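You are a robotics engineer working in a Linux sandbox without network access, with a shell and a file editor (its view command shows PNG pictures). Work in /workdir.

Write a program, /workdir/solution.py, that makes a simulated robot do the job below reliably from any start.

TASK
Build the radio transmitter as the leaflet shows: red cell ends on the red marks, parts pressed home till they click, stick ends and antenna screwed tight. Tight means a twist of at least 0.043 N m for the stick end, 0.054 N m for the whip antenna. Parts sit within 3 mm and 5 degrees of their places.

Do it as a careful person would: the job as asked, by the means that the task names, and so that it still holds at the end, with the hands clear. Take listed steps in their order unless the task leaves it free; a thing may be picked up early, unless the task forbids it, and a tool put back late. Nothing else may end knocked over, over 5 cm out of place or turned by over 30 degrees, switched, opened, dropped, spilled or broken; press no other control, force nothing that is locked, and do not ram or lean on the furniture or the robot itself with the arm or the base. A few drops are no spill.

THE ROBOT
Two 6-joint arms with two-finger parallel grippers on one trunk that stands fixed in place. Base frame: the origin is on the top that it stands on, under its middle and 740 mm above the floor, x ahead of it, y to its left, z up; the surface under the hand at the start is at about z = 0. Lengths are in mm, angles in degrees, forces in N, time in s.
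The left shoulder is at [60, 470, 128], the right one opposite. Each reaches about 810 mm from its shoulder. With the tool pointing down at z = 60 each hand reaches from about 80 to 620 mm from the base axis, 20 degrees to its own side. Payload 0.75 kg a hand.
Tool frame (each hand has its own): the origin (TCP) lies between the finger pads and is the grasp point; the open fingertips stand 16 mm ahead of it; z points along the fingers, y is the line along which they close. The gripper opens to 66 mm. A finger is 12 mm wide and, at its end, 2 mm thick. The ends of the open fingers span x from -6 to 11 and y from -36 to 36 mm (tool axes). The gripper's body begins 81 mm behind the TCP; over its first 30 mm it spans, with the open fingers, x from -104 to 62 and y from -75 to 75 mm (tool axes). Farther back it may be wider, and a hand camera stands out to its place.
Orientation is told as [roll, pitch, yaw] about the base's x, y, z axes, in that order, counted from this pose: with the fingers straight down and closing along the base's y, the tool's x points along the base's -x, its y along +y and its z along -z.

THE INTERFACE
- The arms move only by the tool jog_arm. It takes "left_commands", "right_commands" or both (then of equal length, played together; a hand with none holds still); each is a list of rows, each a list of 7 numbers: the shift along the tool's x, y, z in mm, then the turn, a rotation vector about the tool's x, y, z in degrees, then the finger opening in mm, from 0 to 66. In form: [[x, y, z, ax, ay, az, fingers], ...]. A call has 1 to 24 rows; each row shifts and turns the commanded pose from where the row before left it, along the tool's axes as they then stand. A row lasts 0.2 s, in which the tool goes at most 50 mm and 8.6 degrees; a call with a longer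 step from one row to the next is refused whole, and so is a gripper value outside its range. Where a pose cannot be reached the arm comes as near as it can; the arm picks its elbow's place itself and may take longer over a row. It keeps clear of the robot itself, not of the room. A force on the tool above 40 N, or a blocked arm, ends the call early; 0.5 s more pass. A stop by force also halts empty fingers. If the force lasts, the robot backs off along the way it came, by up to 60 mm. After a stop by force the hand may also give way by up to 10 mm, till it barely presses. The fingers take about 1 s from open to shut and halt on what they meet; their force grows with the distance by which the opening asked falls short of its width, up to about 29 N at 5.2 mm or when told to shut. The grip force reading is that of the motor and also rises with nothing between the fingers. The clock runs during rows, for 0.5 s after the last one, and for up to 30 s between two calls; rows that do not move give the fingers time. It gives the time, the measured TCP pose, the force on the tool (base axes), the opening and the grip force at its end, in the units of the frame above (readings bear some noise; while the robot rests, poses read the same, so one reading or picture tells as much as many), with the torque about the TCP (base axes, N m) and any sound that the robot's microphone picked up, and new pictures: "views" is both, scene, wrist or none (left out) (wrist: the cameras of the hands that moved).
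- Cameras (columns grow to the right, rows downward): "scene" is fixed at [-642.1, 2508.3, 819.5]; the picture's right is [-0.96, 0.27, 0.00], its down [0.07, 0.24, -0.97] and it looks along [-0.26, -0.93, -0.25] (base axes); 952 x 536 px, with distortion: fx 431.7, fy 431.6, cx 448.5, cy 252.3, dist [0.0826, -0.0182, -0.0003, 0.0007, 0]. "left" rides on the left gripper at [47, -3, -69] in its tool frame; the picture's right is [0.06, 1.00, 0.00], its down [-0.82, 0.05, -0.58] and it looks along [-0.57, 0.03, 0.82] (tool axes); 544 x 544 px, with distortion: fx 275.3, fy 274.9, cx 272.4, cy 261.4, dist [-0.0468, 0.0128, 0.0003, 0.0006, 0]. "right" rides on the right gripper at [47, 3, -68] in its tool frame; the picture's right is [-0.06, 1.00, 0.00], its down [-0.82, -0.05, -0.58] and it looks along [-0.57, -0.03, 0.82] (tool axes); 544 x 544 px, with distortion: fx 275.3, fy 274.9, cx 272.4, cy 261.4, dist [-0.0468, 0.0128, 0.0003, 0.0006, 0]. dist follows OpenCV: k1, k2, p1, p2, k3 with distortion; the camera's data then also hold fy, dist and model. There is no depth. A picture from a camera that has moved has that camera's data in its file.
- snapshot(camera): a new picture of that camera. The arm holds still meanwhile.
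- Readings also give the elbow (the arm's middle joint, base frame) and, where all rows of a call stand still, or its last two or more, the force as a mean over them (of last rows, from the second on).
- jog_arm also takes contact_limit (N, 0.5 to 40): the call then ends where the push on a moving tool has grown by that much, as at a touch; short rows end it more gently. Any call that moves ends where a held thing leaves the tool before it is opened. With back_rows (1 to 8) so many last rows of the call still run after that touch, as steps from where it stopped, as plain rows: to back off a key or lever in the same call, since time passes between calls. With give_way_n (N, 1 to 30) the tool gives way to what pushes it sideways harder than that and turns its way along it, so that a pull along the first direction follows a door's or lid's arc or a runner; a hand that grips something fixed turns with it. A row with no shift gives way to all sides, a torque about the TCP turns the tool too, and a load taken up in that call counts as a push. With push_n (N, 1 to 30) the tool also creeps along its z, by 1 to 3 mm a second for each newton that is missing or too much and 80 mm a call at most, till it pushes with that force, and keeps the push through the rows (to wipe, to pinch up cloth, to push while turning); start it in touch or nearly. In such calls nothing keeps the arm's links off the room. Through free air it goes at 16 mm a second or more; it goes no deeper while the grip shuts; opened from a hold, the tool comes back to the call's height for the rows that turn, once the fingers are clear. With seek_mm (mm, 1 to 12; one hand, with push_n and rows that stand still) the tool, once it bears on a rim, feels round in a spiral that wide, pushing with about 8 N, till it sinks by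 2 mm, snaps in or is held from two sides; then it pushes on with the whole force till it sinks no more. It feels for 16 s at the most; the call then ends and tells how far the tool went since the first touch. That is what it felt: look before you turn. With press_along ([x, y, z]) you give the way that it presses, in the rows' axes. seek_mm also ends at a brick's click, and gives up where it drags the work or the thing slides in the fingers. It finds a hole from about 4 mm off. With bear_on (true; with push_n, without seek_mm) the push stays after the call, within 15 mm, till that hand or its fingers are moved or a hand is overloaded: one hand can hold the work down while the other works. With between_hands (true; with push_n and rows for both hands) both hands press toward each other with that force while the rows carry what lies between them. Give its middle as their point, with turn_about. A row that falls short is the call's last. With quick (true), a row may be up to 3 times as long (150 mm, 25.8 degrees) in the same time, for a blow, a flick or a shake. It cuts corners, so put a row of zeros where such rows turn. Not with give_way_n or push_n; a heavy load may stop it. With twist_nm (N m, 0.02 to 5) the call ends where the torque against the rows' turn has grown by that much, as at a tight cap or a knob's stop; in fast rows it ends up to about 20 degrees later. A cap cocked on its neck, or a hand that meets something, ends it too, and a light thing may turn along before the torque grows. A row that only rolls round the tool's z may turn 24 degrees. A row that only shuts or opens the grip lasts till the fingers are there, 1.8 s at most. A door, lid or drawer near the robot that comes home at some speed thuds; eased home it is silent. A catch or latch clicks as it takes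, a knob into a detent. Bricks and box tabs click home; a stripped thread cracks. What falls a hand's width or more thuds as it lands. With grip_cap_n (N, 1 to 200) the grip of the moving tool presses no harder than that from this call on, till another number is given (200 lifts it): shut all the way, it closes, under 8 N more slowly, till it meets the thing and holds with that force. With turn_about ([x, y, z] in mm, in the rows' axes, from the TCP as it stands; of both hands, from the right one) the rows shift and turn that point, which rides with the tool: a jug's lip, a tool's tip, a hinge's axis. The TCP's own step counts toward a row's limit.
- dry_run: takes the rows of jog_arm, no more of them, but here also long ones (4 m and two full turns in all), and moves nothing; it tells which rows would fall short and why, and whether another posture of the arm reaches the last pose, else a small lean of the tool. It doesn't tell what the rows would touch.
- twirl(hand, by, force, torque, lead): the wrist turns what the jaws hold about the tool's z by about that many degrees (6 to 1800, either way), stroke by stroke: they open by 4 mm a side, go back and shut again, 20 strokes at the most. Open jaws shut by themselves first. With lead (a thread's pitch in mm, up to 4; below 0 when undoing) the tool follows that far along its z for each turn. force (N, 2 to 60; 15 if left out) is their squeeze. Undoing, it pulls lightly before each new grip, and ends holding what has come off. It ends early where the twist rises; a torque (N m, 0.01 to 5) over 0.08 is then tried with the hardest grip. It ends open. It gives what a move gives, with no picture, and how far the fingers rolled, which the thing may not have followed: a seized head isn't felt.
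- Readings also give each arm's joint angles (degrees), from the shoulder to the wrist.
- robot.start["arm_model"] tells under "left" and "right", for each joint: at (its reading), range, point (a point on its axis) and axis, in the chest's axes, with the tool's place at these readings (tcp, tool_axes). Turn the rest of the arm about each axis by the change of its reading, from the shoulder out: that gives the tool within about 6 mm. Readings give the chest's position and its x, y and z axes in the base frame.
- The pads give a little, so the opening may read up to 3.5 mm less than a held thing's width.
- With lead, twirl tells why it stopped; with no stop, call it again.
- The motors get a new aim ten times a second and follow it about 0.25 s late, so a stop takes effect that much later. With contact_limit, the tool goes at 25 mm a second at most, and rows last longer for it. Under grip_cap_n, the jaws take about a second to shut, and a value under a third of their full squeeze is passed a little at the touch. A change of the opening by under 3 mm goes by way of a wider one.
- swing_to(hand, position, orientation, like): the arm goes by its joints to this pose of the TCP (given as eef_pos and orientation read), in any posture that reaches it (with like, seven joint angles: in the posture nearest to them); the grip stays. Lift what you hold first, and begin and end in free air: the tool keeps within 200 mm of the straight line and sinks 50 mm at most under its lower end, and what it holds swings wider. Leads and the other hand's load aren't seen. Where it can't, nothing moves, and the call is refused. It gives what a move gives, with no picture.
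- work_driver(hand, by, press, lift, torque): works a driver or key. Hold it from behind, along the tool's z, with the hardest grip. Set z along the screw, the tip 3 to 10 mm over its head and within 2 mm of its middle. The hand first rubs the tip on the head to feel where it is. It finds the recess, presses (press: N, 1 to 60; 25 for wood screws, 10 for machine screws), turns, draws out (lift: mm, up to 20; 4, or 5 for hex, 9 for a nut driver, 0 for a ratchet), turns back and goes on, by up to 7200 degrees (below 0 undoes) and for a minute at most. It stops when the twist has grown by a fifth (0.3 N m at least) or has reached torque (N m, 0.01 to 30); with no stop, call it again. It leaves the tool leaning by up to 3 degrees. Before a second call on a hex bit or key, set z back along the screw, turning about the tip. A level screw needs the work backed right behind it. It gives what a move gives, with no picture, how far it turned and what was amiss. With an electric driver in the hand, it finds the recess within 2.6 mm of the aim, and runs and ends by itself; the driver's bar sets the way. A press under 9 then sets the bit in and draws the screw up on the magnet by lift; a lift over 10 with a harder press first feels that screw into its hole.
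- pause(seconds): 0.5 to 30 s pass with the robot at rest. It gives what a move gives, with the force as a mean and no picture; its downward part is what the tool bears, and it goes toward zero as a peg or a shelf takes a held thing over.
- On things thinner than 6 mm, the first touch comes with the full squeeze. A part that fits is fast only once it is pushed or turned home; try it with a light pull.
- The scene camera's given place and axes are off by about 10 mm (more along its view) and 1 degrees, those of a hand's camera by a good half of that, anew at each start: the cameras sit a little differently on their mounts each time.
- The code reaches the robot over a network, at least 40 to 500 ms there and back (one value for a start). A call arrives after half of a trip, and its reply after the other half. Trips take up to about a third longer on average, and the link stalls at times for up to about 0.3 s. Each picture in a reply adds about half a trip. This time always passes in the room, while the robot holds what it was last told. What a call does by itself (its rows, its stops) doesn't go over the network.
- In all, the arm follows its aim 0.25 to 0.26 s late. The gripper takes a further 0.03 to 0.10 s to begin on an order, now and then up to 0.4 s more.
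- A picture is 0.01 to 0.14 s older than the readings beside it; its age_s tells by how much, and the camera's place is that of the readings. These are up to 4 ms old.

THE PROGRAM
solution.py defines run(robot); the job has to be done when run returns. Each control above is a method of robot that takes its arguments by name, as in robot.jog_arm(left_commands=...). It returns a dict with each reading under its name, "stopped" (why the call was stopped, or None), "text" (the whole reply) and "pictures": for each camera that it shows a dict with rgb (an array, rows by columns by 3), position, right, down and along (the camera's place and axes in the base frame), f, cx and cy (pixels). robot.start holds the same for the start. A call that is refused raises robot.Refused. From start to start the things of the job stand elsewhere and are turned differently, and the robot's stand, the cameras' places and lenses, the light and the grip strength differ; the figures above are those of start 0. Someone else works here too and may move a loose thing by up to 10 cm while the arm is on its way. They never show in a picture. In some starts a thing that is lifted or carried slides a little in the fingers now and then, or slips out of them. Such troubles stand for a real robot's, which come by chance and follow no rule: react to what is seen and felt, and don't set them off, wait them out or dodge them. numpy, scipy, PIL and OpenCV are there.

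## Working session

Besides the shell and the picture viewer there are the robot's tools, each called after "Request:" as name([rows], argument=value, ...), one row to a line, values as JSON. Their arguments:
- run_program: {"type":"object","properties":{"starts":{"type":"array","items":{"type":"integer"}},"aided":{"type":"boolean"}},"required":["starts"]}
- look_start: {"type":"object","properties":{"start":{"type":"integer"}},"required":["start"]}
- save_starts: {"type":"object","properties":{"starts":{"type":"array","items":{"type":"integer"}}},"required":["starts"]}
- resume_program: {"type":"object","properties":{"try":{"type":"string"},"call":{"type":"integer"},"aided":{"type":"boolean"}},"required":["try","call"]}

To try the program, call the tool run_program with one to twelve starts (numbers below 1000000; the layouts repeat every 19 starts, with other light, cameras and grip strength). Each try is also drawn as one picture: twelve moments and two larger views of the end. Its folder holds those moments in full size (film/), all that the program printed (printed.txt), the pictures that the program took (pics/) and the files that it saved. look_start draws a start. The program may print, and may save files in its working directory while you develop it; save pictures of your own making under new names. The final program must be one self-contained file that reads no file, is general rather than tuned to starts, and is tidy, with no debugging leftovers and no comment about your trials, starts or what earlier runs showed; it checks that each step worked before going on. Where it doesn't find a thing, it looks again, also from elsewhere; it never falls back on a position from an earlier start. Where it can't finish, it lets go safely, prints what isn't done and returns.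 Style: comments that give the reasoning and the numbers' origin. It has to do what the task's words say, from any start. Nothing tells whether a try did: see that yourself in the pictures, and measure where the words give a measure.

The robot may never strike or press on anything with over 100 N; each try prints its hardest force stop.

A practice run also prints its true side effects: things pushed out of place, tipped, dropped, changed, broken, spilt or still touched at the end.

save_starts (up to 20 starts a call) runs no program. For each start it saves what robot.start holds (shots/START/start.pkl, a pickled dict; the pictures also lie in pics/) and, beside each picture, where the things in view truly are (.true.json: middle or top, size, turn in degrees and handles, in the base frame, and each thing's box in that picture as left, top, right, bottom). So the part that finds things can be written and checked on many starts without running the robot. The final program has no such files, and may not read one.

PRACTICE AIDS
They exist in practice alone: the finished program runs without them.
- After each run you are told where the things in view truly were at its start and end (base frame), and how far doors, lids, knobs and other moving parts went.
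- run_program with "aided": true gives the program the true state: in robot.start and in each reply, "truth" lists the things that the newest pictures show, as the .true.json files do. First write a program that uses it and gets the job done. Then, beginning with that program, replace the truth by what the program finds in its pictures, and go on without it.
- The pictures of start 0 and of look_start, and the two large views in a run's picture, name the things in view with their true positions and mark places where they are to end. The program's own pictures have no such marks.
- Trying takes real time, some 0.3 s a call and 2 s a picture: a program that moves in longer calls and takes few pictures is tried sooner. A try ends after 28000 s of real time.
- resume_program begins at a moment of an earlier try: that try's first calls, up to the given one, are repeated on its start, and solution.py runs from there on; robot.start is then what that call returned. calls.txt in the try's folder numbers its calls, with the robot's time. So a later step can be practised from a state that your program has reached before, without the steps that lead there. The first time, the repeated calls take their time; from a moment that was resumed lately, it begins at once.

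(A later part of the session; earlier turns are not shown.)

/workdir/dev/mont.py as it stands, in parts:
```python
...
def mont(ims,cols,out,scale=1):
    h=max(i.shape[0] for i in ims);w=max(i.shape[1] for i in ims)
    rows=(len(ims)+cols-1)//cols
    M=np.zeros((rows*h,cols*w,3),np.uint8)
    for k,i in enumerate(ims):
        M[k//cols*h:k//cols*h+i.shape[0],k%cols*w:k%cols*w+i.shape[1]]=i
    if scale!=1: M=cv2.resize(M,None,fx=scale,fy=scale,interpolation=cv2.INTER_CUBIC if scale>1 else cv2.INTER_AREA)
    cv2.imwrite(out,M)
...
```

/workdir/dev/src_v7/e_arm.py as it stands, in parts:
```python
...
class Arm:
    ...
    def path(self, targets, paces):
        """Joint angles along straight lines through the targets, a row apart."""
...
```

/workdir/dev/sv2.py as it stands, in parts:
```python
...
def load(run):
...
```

Request:
run_program(starts=[200,201,202,203,204,205,206,207,208,209])

```text
start 200: the program ran to its end; ended at 1272 s after 517 calls; force stops 0; side effects: none; picture: runs/030_start200/film.png
truly, at the start (base frame, mm): transmitter case middle [349.0, 23.0, 20.0], turned -91.0 degrees; stick gimbal middle [456.0, -172.0, 23.0], turned -92.0 degrees; stick gimbal middle [288.0, 215.0, 23.0], turned -155.0 degrees; screen module middle [526.0, 285.0, 11.0], turned 99.0 degrees; gimbal bezel middle [161.0, 191.0, 8.0], turned 67.0 degrees; stick end middle [436.0, -109.0, 8.0], turned 160.0 degrees; button module middle [521.0, -121.0, 14.0], turned 79.0 degrees; trim wheel middle [435.0, 159.0, 8.0], turned -102.0 degrees; round cell middle [175.0, -55.0, 9.0], turned 119.0 degrees; gimbal bezel middle [375.0, 234.0, 8.0], turned -131.0 degrees; stick end middle [538.0, -235.0, 8.0], turned -60.0 degrees; button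 module middle [108.0, -13.0, 14.0], turned 133.0 degrees; trim wheel middle [225.0, -24.0, 8.0], turned -98.0 degrees; round cell middle [236.0, -257.0, 9.0], turned 162.0 degrees; battery cover middle [489.0, -6.0, 11.0], turned 81.0 degrees; whip antenna middle [490.0, -240.0, 48.0], turned -90.0 degrees
truly, at the end (base frame, mm): transmitter case middle [348.0, 26.0, 20.0], turned -93.0 degrees; stick gimbal middle [355.0, -30.0, 43.0], turned -3.0 degrees; stick gimbal middle [360.0, 81.0, 43.0], turned 177.0 degrees; screen module middle [354.0, 25.0, 31.0], turned -93.0 degrees; gimbal bezel middle [355.0, -31.0, 38.0], turned 87.0 degrees; stick end middle [355.0, -30.0, 66.0], turned -136.0 degrees; button module middle [397.0, -55.0, 34.0], turned 89.0 degrees; trim wheel middle [403.0, 65.0, 38.0], turned -134.0 degrees; gimbal bezel middle [360.0, 81.0, 38.0], turned 178.0 degrees; stick end middle [360.0, 81.0, 66.0], turned -117.0 degrees; button module middle [404.0, 101.0, 34.0], turned 87.0 degrees; trim wheel middle [399.0, -19.0, 38.0], turned -131.0 degrees; battery cover middle [300.0, 28.0, 31.0], turned 88.0 degrees; whip antenna middle [401.0, 23.0, 73.0], turned -42.0 degrees; propeller tube middle [297.0, 425.0, 43.0], turned -90.0 degrees; field battery middle [225.0, 415.0, 28.0], turned -115.0 degrees
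Trouble: the cover is not where it was.
The transmitter is built.

start 201: the program ran to its end; ended at 1313 s after 556 calls; force stops 0; side effects: none; picture: runs/030_start201/film.png
truly, at the start (base frame, mm): transmitter case middle [415.0, 52.0, 20.0], turned -128.0 degrees; stick gimbal middle [388.0, 285.0, 23.0], turned 139.0 degrees; stick gimbal middle [163.0, 48.0, 23.0], turned -119.0 degrees; screen module middle [262.0, 147.0, 11.0], turned -73.0 degrees; gimbal bezel middle [375.0, 411.0, 8.0], turned -71.0 degrees; stick end middle [431.0, -210.0, 8.0], turned -3.0 degrees; button module middle [399.0, -133.0, 14.0], turned -129.0 degrees; trim wheel middle [327.0, 210.0, 8.0], turned 144.0 degrees; round cell middle [221.0, -107.0, 12.0], turned -14.0 degrees; gimbal bezel middle [215.0, 282.0, 8.0], turned -52.0 degrees; stick end middle [438.0, -152.0, 8.0], turned -14.0 degrees; button module middle [183.0, -242.0, 14.0], turned 77.0 degrees; trim wheel middle [359.0, -175.0, 8.0], turned 110.0 degrees; round cell middle [270.0, -210.0, 9.0], turned 62.0 degrees; battery cover middle [203.0, -29.0, 11.0], turned -168.0 degrees; whip antenna middle [490.0, -190.0, 48.0], turned -90.0 degrees
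truly, at the end (base frame, mm): transmitter case middle [399.0, 53.0, 20.0], turned -122.0 degrees; stick gimbal middle [437.0, 95.0, 43.0], turned 58.0 degrees; stick gimbal middle [378.0, 0.0, 43.0], turned -122.0 degrees; screen module middle [404.0, 50.0, 31.0], turned -122.0 degrees; gimbal bezel middle [378.0, 0.0, 38.0], turned -31.0 degrees; stick end middle [378.0, 0.0, 66.0], turned 34.0 degrees; button module middle [403.0, -42.0, 34.0], turned -122.0 degrees; gimbal bezel middle [437.0, 95.0, 38.0], turned -121.0 degrees; stick end middle [437.0, 95.0, 66.0], turned -44.0 degrees; button module middle [485.0, 91.0, 33.0], turned 56.0 degrees; trim wheel middle [422.0, -11.0, 38.0], turned 138.0 degrees; battery cover middle [358.0, 78.0, 31.0], turned 58.0 degrees; whip antenna middle [444.0, 25.0, 73.0], turned -10.0 degrees; propeller tube middle [297.0, 475.0, 43.0], turned -90.0 degrees; top deck middle [316.0, -360.0, 16.0], turned -90.0 degrees; field battery middle [225.0, 465.0, 28.0], turned -115.0 degrees
The transmitter is built.

start 202: the program ran to its end; ended at 1247 s after 509 calls; force stops 0; side effects: none; picture: runs/030_start202/film.png
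truly, at the start (base frame, mm): transmitter case middle [323.0, 109.0, 20.0], turned -91.0 degrees; stick gimbal middle [133.0, 171.0, 23.0], turned -28.0 degrees; stick gimbal middle [423.0, 347.0, 23.0], turned -31.0 degrees; screen module middle [111.0, 252.0, 11.0], turned 169.0 degrees; gimbal bezel middle [306.0, 329.0, 8.0], turned -165.0 degrees; stick end middle [330.0, 241.0, 8.0], turned 87.0 degrees; button module middle [332.0, -134.0, 14.0], turned -92.0 degrees; trim wheel middle [456.0, 275.0, 8.0], turned -164.0 degrees; round cell middle [166.0, 94.0, 9.0], turned 90.0 degrees; gimbal bezel middle [275.0, 440.0, 8.0], turned 152.0 degrees; stick end middle [433.0, 44.0, 8.0], turned 111.0 degrees; button module middle [202.0, -84.0, 14.0], turned 51.0 degrees; trim wheel middle [563.0, -177.0, 8.0], turned -70.0 degrees; round cell middle [393.0, -33.0, 9.0], turned 179.0 degrees; battery cover middle [474.0, 51.0, 11.0], turned -91.0 degrees; whip antenna middle [490.0, -140.0, 48.0], turned -90.0 degrees
truly, at the end (base frame, mm): transmitter case middle [316.0, 112.0, 20.0], turned -89.0 degrees; stick gimbal middle [326.0, 56.0, 43.0], turned 92.0 degrees; stick gimbal middle [325.0, 168.0, 43.0], turned 1.0 degrees; screen module middle [322.0, 112.0, 31.0], turned -89.0 degrees; gimbal bezel middle [325.0, 168.0, 38.0], turned 91.0 degrees; stick end middle [326.0, 56.0, 66.0], turned 61.0 degrees; button module middle [367.0, 190.0, 33.0], turned -90.0 degrees; trim wheel middle [369.0, 70.0, 38.0], turned -171.0 degrees; gimbal bezel middle [326.0, 56.0, 38.0], turned 91.0 degrees; stick end middle [325.0, 168.0, 66.0], turned 57.0 degrees; button module middle [370.0, 34.0, 34.0], turned 91.0 degrees; trim wheel middle [368.0, 154.0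, 38.0], turned 27.0 degrees; battery cover middle [268.0, 111.0, 31.0], turned -89.0 degrees; whip antenna middle [369.0, 112.0, 73.0], turned -112.0 degrees; top deck middle [316.0, -310.0, 16.0], turned -90.0 degrees; propeller tube middle [297.0, 525.0, 43.0], turned -90.0 degrees
Trouble: the cell is not in the fingers.
The transmitter is built.

start 203: the program ran to its end; ended at 1269 s after 487 calls; force stops 0; side effects: none; picture: runs/030_start203/film.png
truly, at the start (base frame, mm): transmitter case middle [334.0, 0.0, 20.0], turned -90.0 degrees; stick gimbal middle [195.0, 112.0, 23.0], turned 162.0 degrees; stick gimbal middle [177.0, 33.0, 23.0], turned -155.0 degrees; screen module middle [452.0, 182.0, 11.0], turned 2.0 degrees; gimbal bezel middle [353.0, 162.0, 8.0], turned 158.0 degrees; stick end middle [469.0, -279.0, 8.0], turned 107.0 degrees; button module middle [463.0, 60.0, 14.0], turned -122.0 degrees; round cell middle [355.0, -139.0, 9.0], turned 156.0 degrees; gimbal bezel middle [327.0, 243.0, 8.0], turned -76.0 degrees; button module middle [434.0, -250.0, 14.0], turned 46.0 degrees; trim wheel middle [234.0, -290.0, 8.0], turned -93.0 degrees; round cell middle [124.0, -121.0, 9.0], turned 66.0 degrees; battery cover middle [473.0, -133.0, 11.0], turned -107.0 degrees; whip antenna middle [490.0, -240.0, 48.0], turned -90.0 degrees; drone battery middle [290.0, -330.0, 11.0], turned -84.0 degrees; flight controller middle [380.0, -330.0, 4.0], turned -102.0 degrees
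truly, at the end (base frame, mm): transmitter case middle [331.0, 7.0, 20.0], turned -86.0 degrees; stick gimbal middle [337.0, 64.0, 43.0], turned -85.0 degrees; stick gimbal middle [346.0, -48.0, 43.0], turned -175.0 degrees; screen module middle [337.0, 8.0, 31.0], turned -86.0 degrees; gimbal bezel middle [337.0, 64.0, 38.0], turned 94.0 degrees; stick end middle [346.0, -48.0, 66.0], turned 91.0 degrees; button module middle [379.0, 89.0, 33.0], turned -88.0 degrees; trim wheel middle [387.0, -31.0, 38.0], turned -91.0 degrees; gimbal bezel middle [346.0, -48.0, 38.0], turned -86.0 degrees; stick end middle [337.0, 64.0, 66.0], turned -155.0 degrees; button module middle [390.0, -67.0, 34.0], turned 95.0 degrees; trim wheel middle [381.0, 53.0, 38.0], turned -90.0 degrees; battery cover middle [284.0, 4.0, 31.0], turned -86.0 degrees; whip antenna middle [384.0, 11.0, 73.0], turned -49.0 degrees; propeller tube middle [297.0, 425.0, 43.0], turned -90.0 degrees; field battery middle [225.0, 415.0, 28.0], turned -115.0 degrees
The transmitter is built.

start 204: the program ran to its end; ended at 1181 s after 498 calls; force stops 0; side effects: none; picture: runs/030_start204/film.png
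truly, at the start (base frame, mm): transmitter case middle [377.0, 77.0, 20.0], turned -82.0 degrees; stick gimbal middle [353.0, 387.0, 23.0], turned 58.0 degrees; stick gimbal middle [208.0, 203.0, 23.0], turned -146.0 degrees; screen module middle [473.0, 248.0, 11.0], turned 88.0 degrees; gimbal bezel middle [247.0, 363.0, 8.0], turned -89.0 degrees; stick end middle [492.0, 31.0, 8.0], turned -129.0 degrees; button module middle [449.0, -117.0, 14.0], turned -10.0 degrees; trim wheel middle [380.0, 218.0, 8.0], turned -32.0 degrees; round cell middle [197.0, -79.0, 9.0], turned 120.0 degrees; gimbal bezel middle [168.0, 278.0, 8.0], turned 78.0 degrees; stick end middle [625.0, -161.0, 8.0], turned 163.0 degrees; button module middle [486.0, -5.0, 14.0], turned -77.0 degrees; trim wheel middle [506.0, -219.0, 8.0], turned -125.0 degrees; round cell middle [359.0, -159.0, 9.0], turned 107.0 degrees; battery cover middle [218.0, 58.0, 11.0], turned -73.0 degrees; whip antenna middle [490.0, -140.0, 48.0], turned -90.0 degrees
truly, at the end (base frame, mm): transmitter case middle [372.0, 80.0, 20.0], turned -84.0 degrees; stick gimbal middle [388.0, 26.0, 43.0], turned 6.0 degrees; stick gimbal middle [375.0, 137.0, 43.0], turned -174.0 degrees; screen module middle [378.0, 81.0, 31.0], turned -84.0 degrees; gimbal bezel middle [376.0, 137.0, 38.0], turned -174.0 degrees; stick end middle [388.0, 26.0, 66.0], turned 177.0 degrees; button module middle [433.0, 9.0, 34.0], turned 98.0 degrees; trim wheel middle [420.0, 128.0, 38.0], turned -55.0 degrees; gimbal bezel middle [388.0, 26.0, 38.0], turned 96.0 degrees; stick end middle [375.0, 137.0, 66.0], turned 172.0 degrees; button module middle [416.0, 164.0, 33.0], turned -85.0 degrees; trim wheel middle [429.0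, 44.0, 38.0], turned -88.0 degrees; battery cover middle [324.0, 75.0, 31.0], turned -84.0 degrees; whip antenna middle [425.0, 86.0, 73.0], turned -52.0 degrees; top deck middle [316.0, -310.0, 16.0], turned -90.0 degrees; propeller tube middle [297.0, 525.0, 43.0], turned -90.0 degrees
The transmitter is built.

start 205: the program ran to its end; ended at 1295 s after 470 calls; force stops 0; side effects: none; picture: runs/030_start205/film.png
truly, at the start (base frame, mm): transmitter case middle [199.0, 58.0, 20.0], turned -158.0 degrees; stick gimbal middle [209.0, 213.0, 23.0], turned 151.0 degrees; stick gimbal middle [357.0, 206.0, 23.0], turned -10.0 degrees; screen module middle [153.0, 285.0, 11.0], turned 162.0 degrees; gimbal bezel middle [288.0, 213.0, 8.0], turned -177.0 degrees; stick end middle [362.0, -142.0, 8.0], turned -40.0 degrees; button module middle [402.0, -50.0, 14.0], turned -72.0 degrees; trim wheel middle [408.0, -162.0, 8.0], turned 64.0 degrees; round cell middle [249.0, -201.0, 9.0], turned -143.0 degrees; gimbal bezel middle [435.0, 288.0, 8.0], turned -62.0 degrees; stick end middle [154.0, -173.0, 8.0], turned 150.0 degrees; button module middle [407.0, 4.0, 14.0], turned -3.0 degrees; trim wheel middle [483.0, -119.0, 8.0], turned -48.0 degrees; round cell middle [535.0, -241.0, 9.0], turned -11.0 degrees; battery cover middle [479.0, 71.0, 11.0], turned -77.0 degrees; whip antenna middle [490.0, -190.0, 48.0], turned -90.0 degrees
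truly, at the end (base frame, mm): transmitter case middle [198.0, 46.0, 20.0], turned -161.0 degrees; stick gimbal middle [148.0, 18.0, 43.0], turned 110.0 degrees; stick gimbal middle [254.0, 54.0, 43.0], turned -161.0 degrees; screen module middle [200.0, 40.0, 31.0], turned -161.0 degrees; gimbal bezel middle [148.0, 18.0, 38.0], turned -71.0 degrees; stick end middle [254.0, 54.0, 66.0], turned -17.0 degrees; button module middle [142.0, -30.0, 33.0], turned -161.0 degrees; trim wheel middle [255.0, 9.0, 38.0], turned 112.0 degrees; gimbal bezel middle [254.0, 54.0, 38.0], turned -161.0 degrees; stick end middle [148.0, 18.0, 66.0], turned 176.0 degrees; button module middle [289.0, 21.0, 34.0], turned 20.0 degrees; trim wheel middle [176.0, -18.0, 38.0], turned -11.0 degrees; battery cover middle [182.0, 91.0, 31.0], turned -161.0 degrees; whip antenna middle [215.0, -5.0, 73.0], turned -90.0 degrees; top deck middle [316.0, -360.0, 16.0], turned -90.0 degrees; propeller tube middle [297.0, 475.0, 43.0], turned -90.0 degrees
Trouble: the wheel is not where it was.
The transmitter is built.

start 206: the program ran to its end; ended at 1296 s after 494 calls; force stops 0; side effects: none; picture: runs/030_start206/film.png
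truly, at the start (base frame, mm): transmitter case middle [237.0, 7.0, 20.0], turned 13.0 degrees; stick gimbal middle [227.0, 227.0, 23.0], turned -31.0 degrees; stick gimbal middle [455.0, -85.0, 23.0], turned -131.0 degrees; screen module middle [463.0, 370.0, 11.0], turned -34.0 degrees; gimbal bezel middle [411.0, 255.0, 8.0], turned 55.0 degrees; stick end middle [460.0, 150.0, 8.0], turned 36.0 degrees; button module middle [442.0, -158.0, 14.0], turned 86.0 degrees; trim wheel middle [321.0, -222.0, 8.0], turned -37.0 degrees; round cell middle [329.0, 169.0, 9.0], turned 26.0 degrees; gimbal bezel middle [197.0, 353.0, 8.0], turned 68.0 degrees; stick end middle [449.0, -241.0, 8.0], turned -44.0 degrees; trim wheel middle [258.0, -205.0, 8.0], turned -71.0 degrees; round cell middle [171.0, -161.0, 9.0], turned 152.0 degrees; battery cover middle [381.0, -18.0, 11.0], turned -91.0 degrees; whip antenna middle [490.0, -190.0, 48.0], turned -90.0 degrees; drone battery middle [290.0, -280.0, 11.0], turned -84.0 degrees
truly, at the end (base frame, mm): transmitter case middle [232.0, 10.0, 20.0], turned 14.0 degrees; stick gimbal middle [284.0, 34.0, 43.0], turned 14.0 degrees; stick gimbal middle [176.0, 6.0, 43.0], turned -76.0 degrees; screen module middle [231.0, 16.0, 31.0], turned 14.0 degrees; gimbal bezel middle [175.0, 6.0, 38.0], turned 104.0 degrees; stick end middle [284.0, 34.0, 66.0], turned 57.0 degrees; button module middle [295.0, 81.0, 34.0], turned -163.0 degrees; trim wheel middle [260.0, 72.0, 38.0], turned 8.0 degrees; gimbal bezel middle [284.0, 34.0, 38.0], turned 104.0 degrees; button module middle [143.0, 42.0, 34.0], turned 14.0 degrees; trim wheel middle [178.0, 51.0, 38.0], turned -56.0 degrees; battery cover middle [244.0, -36.0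, 31.0], turned -166.0 degrees; whip antenna middle [219.0, 62.0, 73.0], turned -64.0 degrees; propeller tube middle [297.0, 475.0, 43.0], turned -90.0 degrees; top deck middle [316.0, -360.0, 16.0], turned -90.0 degrees; field battery middle [225.0, 465.0, 28.0], turned -115.0 degrees
The transmitter is built.

start 207: the program ran to its end; ended at 1313 s after 536 calls; force stops 0; side effects: none; picture: runs/030_start207/film.png
truly, at the start (base frame, mm): transmitter case middle [352.0, -13.0, 20.0], turned -96.0 degrees; stick gimbal middle [312.0, 209.0, 23.0], turned 30.0 degrees; stick gimbal middle [413.0, 249.0, 23.0], turned 174.0 degrees; screen module middle [461.0, 314.0, 11.0], turned 89.0 degrees; gimbal bezel middle [98.0, 148.0, 8.0], turned 31.0 degrees; stick end middle [499.0, -189.0, 8.0], turned -146.0 degrees; button module middle [405.0, -181.0, 14.0], turned 42.0 degrees; trim wheel middle [225.0, 82.0, 8.0], turned -173.0 degrees; round cell middle [183.0, 31.0, 9.0], turned -83.0 degrees; gimbal bezel middle [459.0, 175.0, 8.0], turned -76.0 degrees; stick end middle [369.0, -164.0, 8.0], turned -137.0 degrees; button module middle [509.0, 35.0, 14.0], turned 112.0 degrees; trim wheel middle [376.0, -232.0, 8.0], turned -155.0 degrees; round cell middle [164.0, -123.0, 9.0], turned -172.0 degrees; battery cover middle [464.0, 19.0, 11.0], turned -90.0 degrees; whip antenna middle [490.0, -240.0, 48.0], turned -90.0 degrees
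truly, at the end (base frame, mm): transmitter case middle [343.0, -12.0, 20.0], turned -98.0 degrees; stick gimbal middle [362.0, 42.0, 43.0], turned 82.0 degrees; stick gimbal middle [345.0, -69.0, 43.0], turned 172.0 degrees; screen module middle [349.0, -13.0, 31.0], turned -99.0 degrees; gimbal bezel middle [361.0, 42.0, 38.0], turned -8.0 degrees; stick end middle [362.0, 42.0, 66.0], turned -35.0 degrees; button module middle [384.0, -97.0, 33.0], turned 82.0 degrees; trim wheel middle [402.0, 22.0, 38.0], turned 178.0 degrees; gimbal bezel middle [345.0, -69.0, 38.0], turned -8.0 degrees; stick end middle [345.0, -69.0, 66.0], turned -82.0 degrees; button module middle [407.0, 57.0, 34.0], turned 80.0 degrees; trim wheel middle [389.0, -61.0, 38.0], turned -160.0 degrees; battery cover middle [296.0, -5.0, 31.0], turned -98.0 degrees; whip antenna middle [396.0, -20.0, 73.0], turned -51.0 degrees; propeller tube middle [297.0, 425.0, 43.0], turned -90.0 degrees; field battery middle [225.0, 415.0, 28.0], turned -115.0 degrees
Trouble: the wheel is not where it was.
The transmitter is built.

start 208: the program ran to its end; ended at 1120 s after 485 calls; force stops 0; side effects: none; picture: runs/030_start208/film.png
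truly, at the start (base frame, mm): transmitter case middle [288.0, 20.0, 20.0], turned 179.0 degrees; stick gimbal middle [301.0, 184.0, 23.0], turned -120.0 degrees; stick gimbal middle [406.0, 292.0, 23.0], turned 29.0 degrees; screen module middle [446.0, 221.0, 11.0], turned -108.0 degrees; gimbal bezel middle [376.0, 370.0, 8.0], turned -74.0 degrees; stick end middle [443.0, -82.0, 8.0], turned -170.0 degrees; button module middle [442.0, -142.0, 14.0], turned 179.0 degrees; trim wheel middle [418.0, 20.0, 8.0], turned 144.0 degrees; round cell middle [107.0, 91.0, 9.0], turned 159.0 degrees; gimbal bezel middle [124.0, 191.0, 8.0], turned 110.0 degrees; stick end middle [471.0, -242.0, 8.0], turned -25.0 degrees; button module middle [403.0, -112.0, 14.0], turned -122.0 degrees; round cell middle [263.0, -125.0, 14.0], turned -156.0 degrees; battery cover middle [473.0, 73.0, 11.0], turned -94.0 degrees; whip antenna middle [490.0, -190.0, 48.0], turned -90.0 degrees; drone battery middle [290.0, -280.0, 11.0], turned -84.0 degrees
truly, at the end (base frame, mm): transmitter case middle [280.0, 7.0, 20.0], turned 176.0 degrees; stick gimbal middle [224.0, 1.0, 43.0], turned -95.0 degrees; stick gimbal middle [335.0, -8.0, 43.0], turned -5.0 degrees; screen module middle [280.0, 1.0, 31.0], turned 175.0 degrees; gimbal bezel middle [335.0, -7.0, 38.0], turned 86.0 degrees; button module middle [198.0, -40.0, 33.0], turned 176.0 degrees; trim wheel middle [234.0, -43.0, 38.0], turned 110.0 degrees; gimbal bezel middle [223.0, 1.0, 38.0], turned 176.0 degrees; button module middle [354.0, -52.0, 33.0], turned 176.0 degrees; battery cover middle [284.0, 55.0, 31.0], turned -4.0 degrees; whip antenna middle [276.0, -46.0, 73.0], turned -76.0 degrees; propeller tube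 middle [297.0, 475.0, 43.0], turned -90.0 degrees; top deck middle [316.0, -360.0, 16.0], turned -90.0 degrees; field battery middle [225.0, 465.0, 28.0], turned -115.0 degrees; drone battery middle [290.0, -280.0, 11.0], turned -84.0 degrees; cell checker middle [223.0, 538.0, 30.0], turned -90.0 degrees
The transmitter is built.

start 209: the program ran to its end; ended at 1155 s after 470 calls; force stops 0; side effects: none; picture: runs/030_start209/film.png
truly, at the start (base frame, mm): transmitter case middle [334.0, 50.0, 20.0], turned -90.0 degrees; stick gimbal middle [489.0, 283.0, 23.0], turned -86.0 degrees; stick gimbal middle [171.0, 247.0, 23.0], turned 12.0 degrees; screen module middle [235.0, 196.0, 11.0], turned -81.0 degrees; gimbal bezel middle [310.0, 246.0, 8.0], turned 152.0 degrees; stick end middle [468.0, 207.0, 8.0], turned -179.0 degrees; button module middle [211.0, -308.0, 14.0], turned 172.0 degrees; trim wheel middle [507.0, -56.0, 8.0], turned 178.0 degrees; round cell middle [102.0, -30.0, 9.0], turned -158.0 degrees; gimbal bezel middle [98.0, 92.0, 8.0], turned -10.0 degrees; stick end middle [393.0, -71.0, 8.0], turned -162.0 degrees; button module middle [364.0, -212.0, 14.0], turned -86.0 degrees; trim wheel middle [437.0, -216.0, 8.0], turned -92.0 degrees; round cell middle [219.0, -5.0, 9.0], turned -114.0 degrees; battery cover middle [444.0, -28.0, 11.0], turned -97.0 degrees; whip antenna middle [490.0, -190.0, 48.0], turned -90.0 degrees
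truly, at the end (base frame, mm): transmitter case middle [327.0, 50.0, 20.0], turned -90.0 degrees; stick gimbal middle [337.0, 106.0, 43.0], turned 179.0 degrees; stick gimbal middle [336.0, -6.0, 43.0], turned -1.0 degrees; screen module middle [333.0, 50.0, 31.0], turned -91.0 degrees; gimbal bezel middle [337.0, 106.0, 38.0], turned 90.0 degrees; stick end middle [337.0, 106.0, 66.0], turned 125.0 degrees; button module middle [380.0, 128.0, 34.0], turned -91.0 degrees; trim wheel middle [380.0, 92.0, 38.0], turned -152.0 degrees; gimbal bezel middle [336.0, -6.0, 38.0], turned 0.0 degrees; stick end middle [336.0, -6.0, 66.0], turned -158.0 degrees; button module middle [379.0, -28.0, 33.0], turned -90.0 degrees; trim wheel middle [379.0, 8.0, 38.0], turned -63.0 degrees; battery cover middle [279.0, 50.0, 31.0], turned -91.0 degrees; whip antenna middle [380.0, 50.0, 73.0], turned -88.0 degrees; propeller tube middle [297.0, 475.0, 43.0], turned -90.0 degrees; top deck middle [316.0, -360.0, 16.0], turned -90.0 degrees
The transmitter is built.
```

```bash
cd /workdir && cmp solution.py dev/final_030.py && ls runs/030_start208 runs/030_start208/film | head -40 && ls runs/030_start208/pics | tail -5 && tail -5 runs/030_start208/calls.txt | cut -c1-300
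```

```text
runs/030_start208:
calls.txt
film
film.png
pics
printed.txt
solution.py

runs/030_start208/film:
00_0s.png
01_39s.png
02_78s.png
03_119s.png
04_184s.png
05_256s.png
06_390s.png
07_539s.png
08_702s.png
09_823s.png
10_966s.png
11_1120s.png
515_right.png
520_right.json
520_right.png
530_right.json
530_right.png
481 1109.6 s jog_arm
482 1110.9 s jog_arm
483 1111.9 s jog_arm
484 1117.5 s jog_arm
485 1119.5 s jog_arm
```

View /workdir/runs/030_start208/film.png

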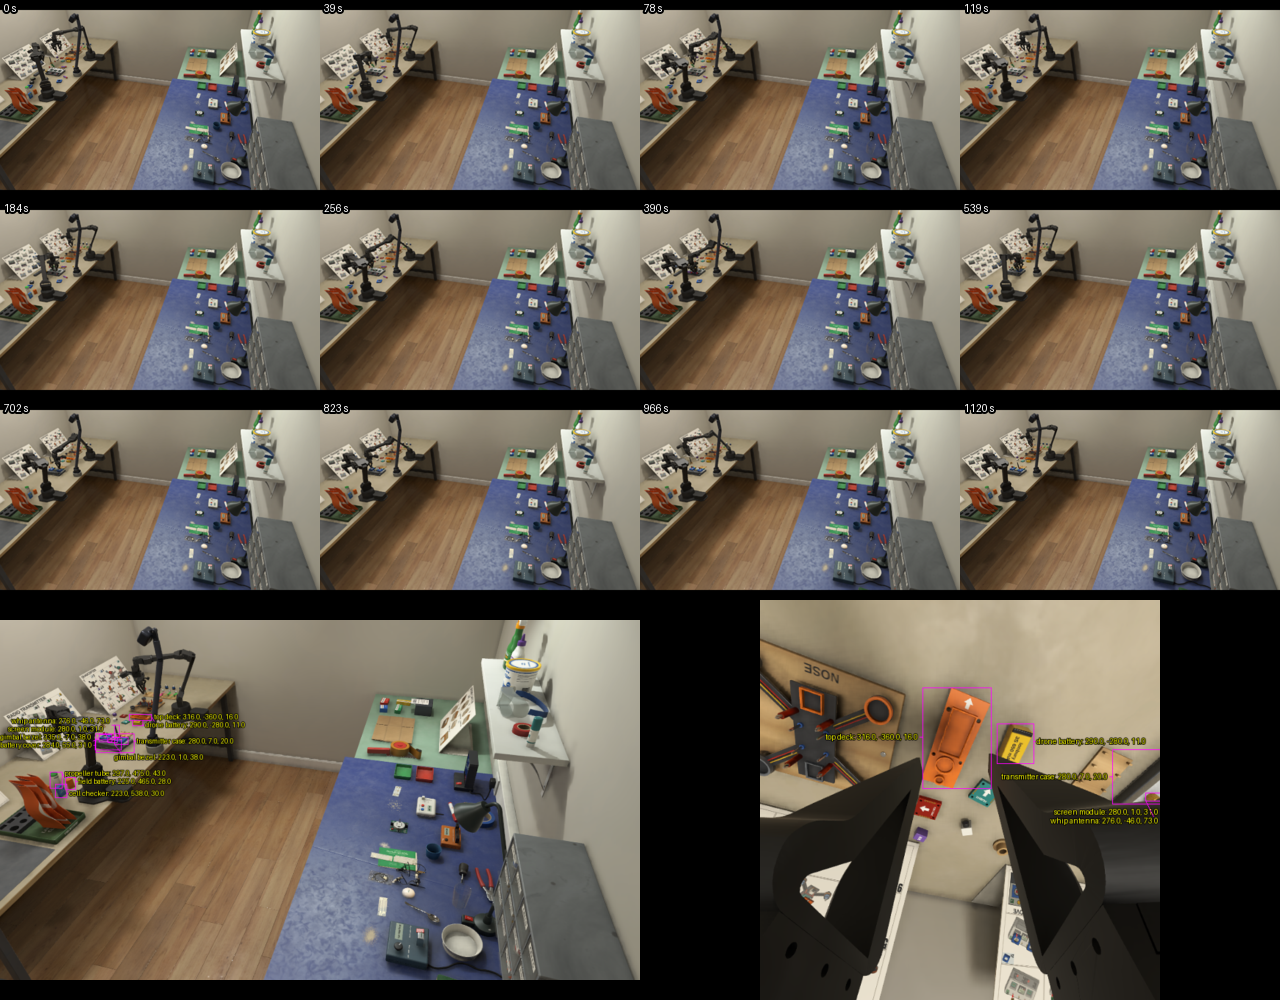

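```bash
cd /workdir && cat dev/mont.py | head -30; for s in 200 201 206 208; do ls runs/030_start$s/pics/*.png | wc -l; ls runs/030_start$s/pics/*.png | tail -12 | xargs -n1 basename | tr '\n' ' '; echo; done; cat runs/030_start208/pics/530_right.json | head -c 600; head -20 runs/030_start208/calls.txt
```

```text
import sys,cv2,numpy as np
def mont(ims,cols,out,scale=1):
    h=max(i.shape[0] for i in ims);w=max(i.shape[1] for i in ims)
    rows=(len(ims)+cols-1)//cols
    M=np.zeros((rows*h,cols*w,3),np.uint8)
    for k,i in enumerate(ims):
        M[k//cols*h:k//cols*h+i.shape[0],k%cols*w:k%cols*w+i.shape[1]]=i
    if scale!=1: M=cv2.resize(M,None,fx=scale,fy=scale,interpolation=cv2.INTER_CUBIC if scale>1 else cv2.INTER_AREA)
    cv2.imwrite(out,M)
if __name__=='__main__':
    mont([cv2.imread(f) for f in sys.argv[4:]],int(sys.argv[2]),sys.argv[1],float(sys.argv[3]))
171
506_right.png 507_right.png 508_right.png 511_right.png 517_left.png 519_left.png 524_left.png 528_left.png 533_left.png 537_left.png 552_left.png 567_left.png 
158
542_right.png 543_right.png 544_right.png 548_right.png 555_left.png 557_left.png 563_left.png 567_left.png 574_left.png 581_left.png 593_left.png 606_left.png 
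165
494_right.png 495_right.png 496_right.png 497_right.png 501_right.png 507_right.png 509_right.png 515_right.png 520_right.png 524_right.png 529_right.png 540_right.png 
155
487_right.png 488_right.png 489_right.png 490_right.png 494_right.png 499_right.png 501_right.png 507_right.png 511_right.png 515_right.png 520_right.png 530_right.png 
{"position": [314.2, -15.4, 126.4], "right": [0.6637, -0.7445, 0.0729], "down": [-0.6392, -0.5138, 0.5723], "along": [-0.3886, -0.4263, -0.8168], "f": 275.3, "cx": 272.4, "cy": 261.4, "fy": 274.9, "dist": [-0.0468, 0.0128, 0.0003, 0.0006, 0], "model": "radial", "age_s": 0.027}1 0.9 s swing_to
2 3.3 s jog_arm
3 4.6 s jog_arm
4 5.4 s jog_arm
5 6.7 s jog_arm
6 7.5 s jog_arm
7 8.8 s swing_to
8 11.2 s jog_arm
9 12.6 s jog_arm
10 13.4 s jog_arm
11 14.7 s jog_arm
12 15.5 s jog_arm
13 19.4 s jog_arm
14 22.5 s jog_arm
15 27.0 s jog_arm
16 32.9 s jog_arm
17 34.7 s jog_arm
18 39.3 s jog_arm
19 45.1 s jog_arm
20 46.7 s jog_arm
```

```bash
cd /workdir && cat > dev/ends.py <<'P'
"""montages of an unaided run: last close picture of the case, and the last one that shows the cells"""
import sys,glob,cv2,numpy as np,json
sys.path.insert(0,'/workdir/dev')
from mont import mont
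run=sys.argv[1]
A=[];B=[]
for d in sorted(glob.glob(f'/workdir/runs/{run}_start*')):
    fs=sorted(glob.glob(d+'/pics/*.png'),key=lambda f:int(f.split('/')[-1].split('_')[0]))
    fs=[f for f in fs if 'scene' not in f]
    s=d.split('start')[-1]
    def lab(f):
        im=cv2.imread(f)[:420]; cv2.putText(im,s+' '+f.split('/')[-1][:-4],(5,22),0,0.7,(0,255,255),2); return im
    # the antenna's in_place look is the highest of the last ones
    last=max(fs[-8:],key=lambda f:json.load(open(f[:-4]+'.json'))['position'][2])
    A.append(lab(last))
    cnt=[]
    for f in fs:
        h=cv2.cvtColor(cv2.imread(f),cv2.COLOR_BGR2HSV)
        cnt.append(((h[...,0]>122)&(h[...,0]<150)&(h[...,1]>90)&(h[...,2]>35)).sum())
    cnt=np.array(cnt); big=np.flatnonzero(cnt>0.35*cnt.max())
    k=big[-1]
    B.append(lab(fs[k]))
mont(A,4,f'/workdir/tmp/{run}_end.png',0.85); mont(B,4,f'/workdir/tmp/{run}_cells.png',0.85)
P
python dev/ends.py 030
```

```text
(no output)
```

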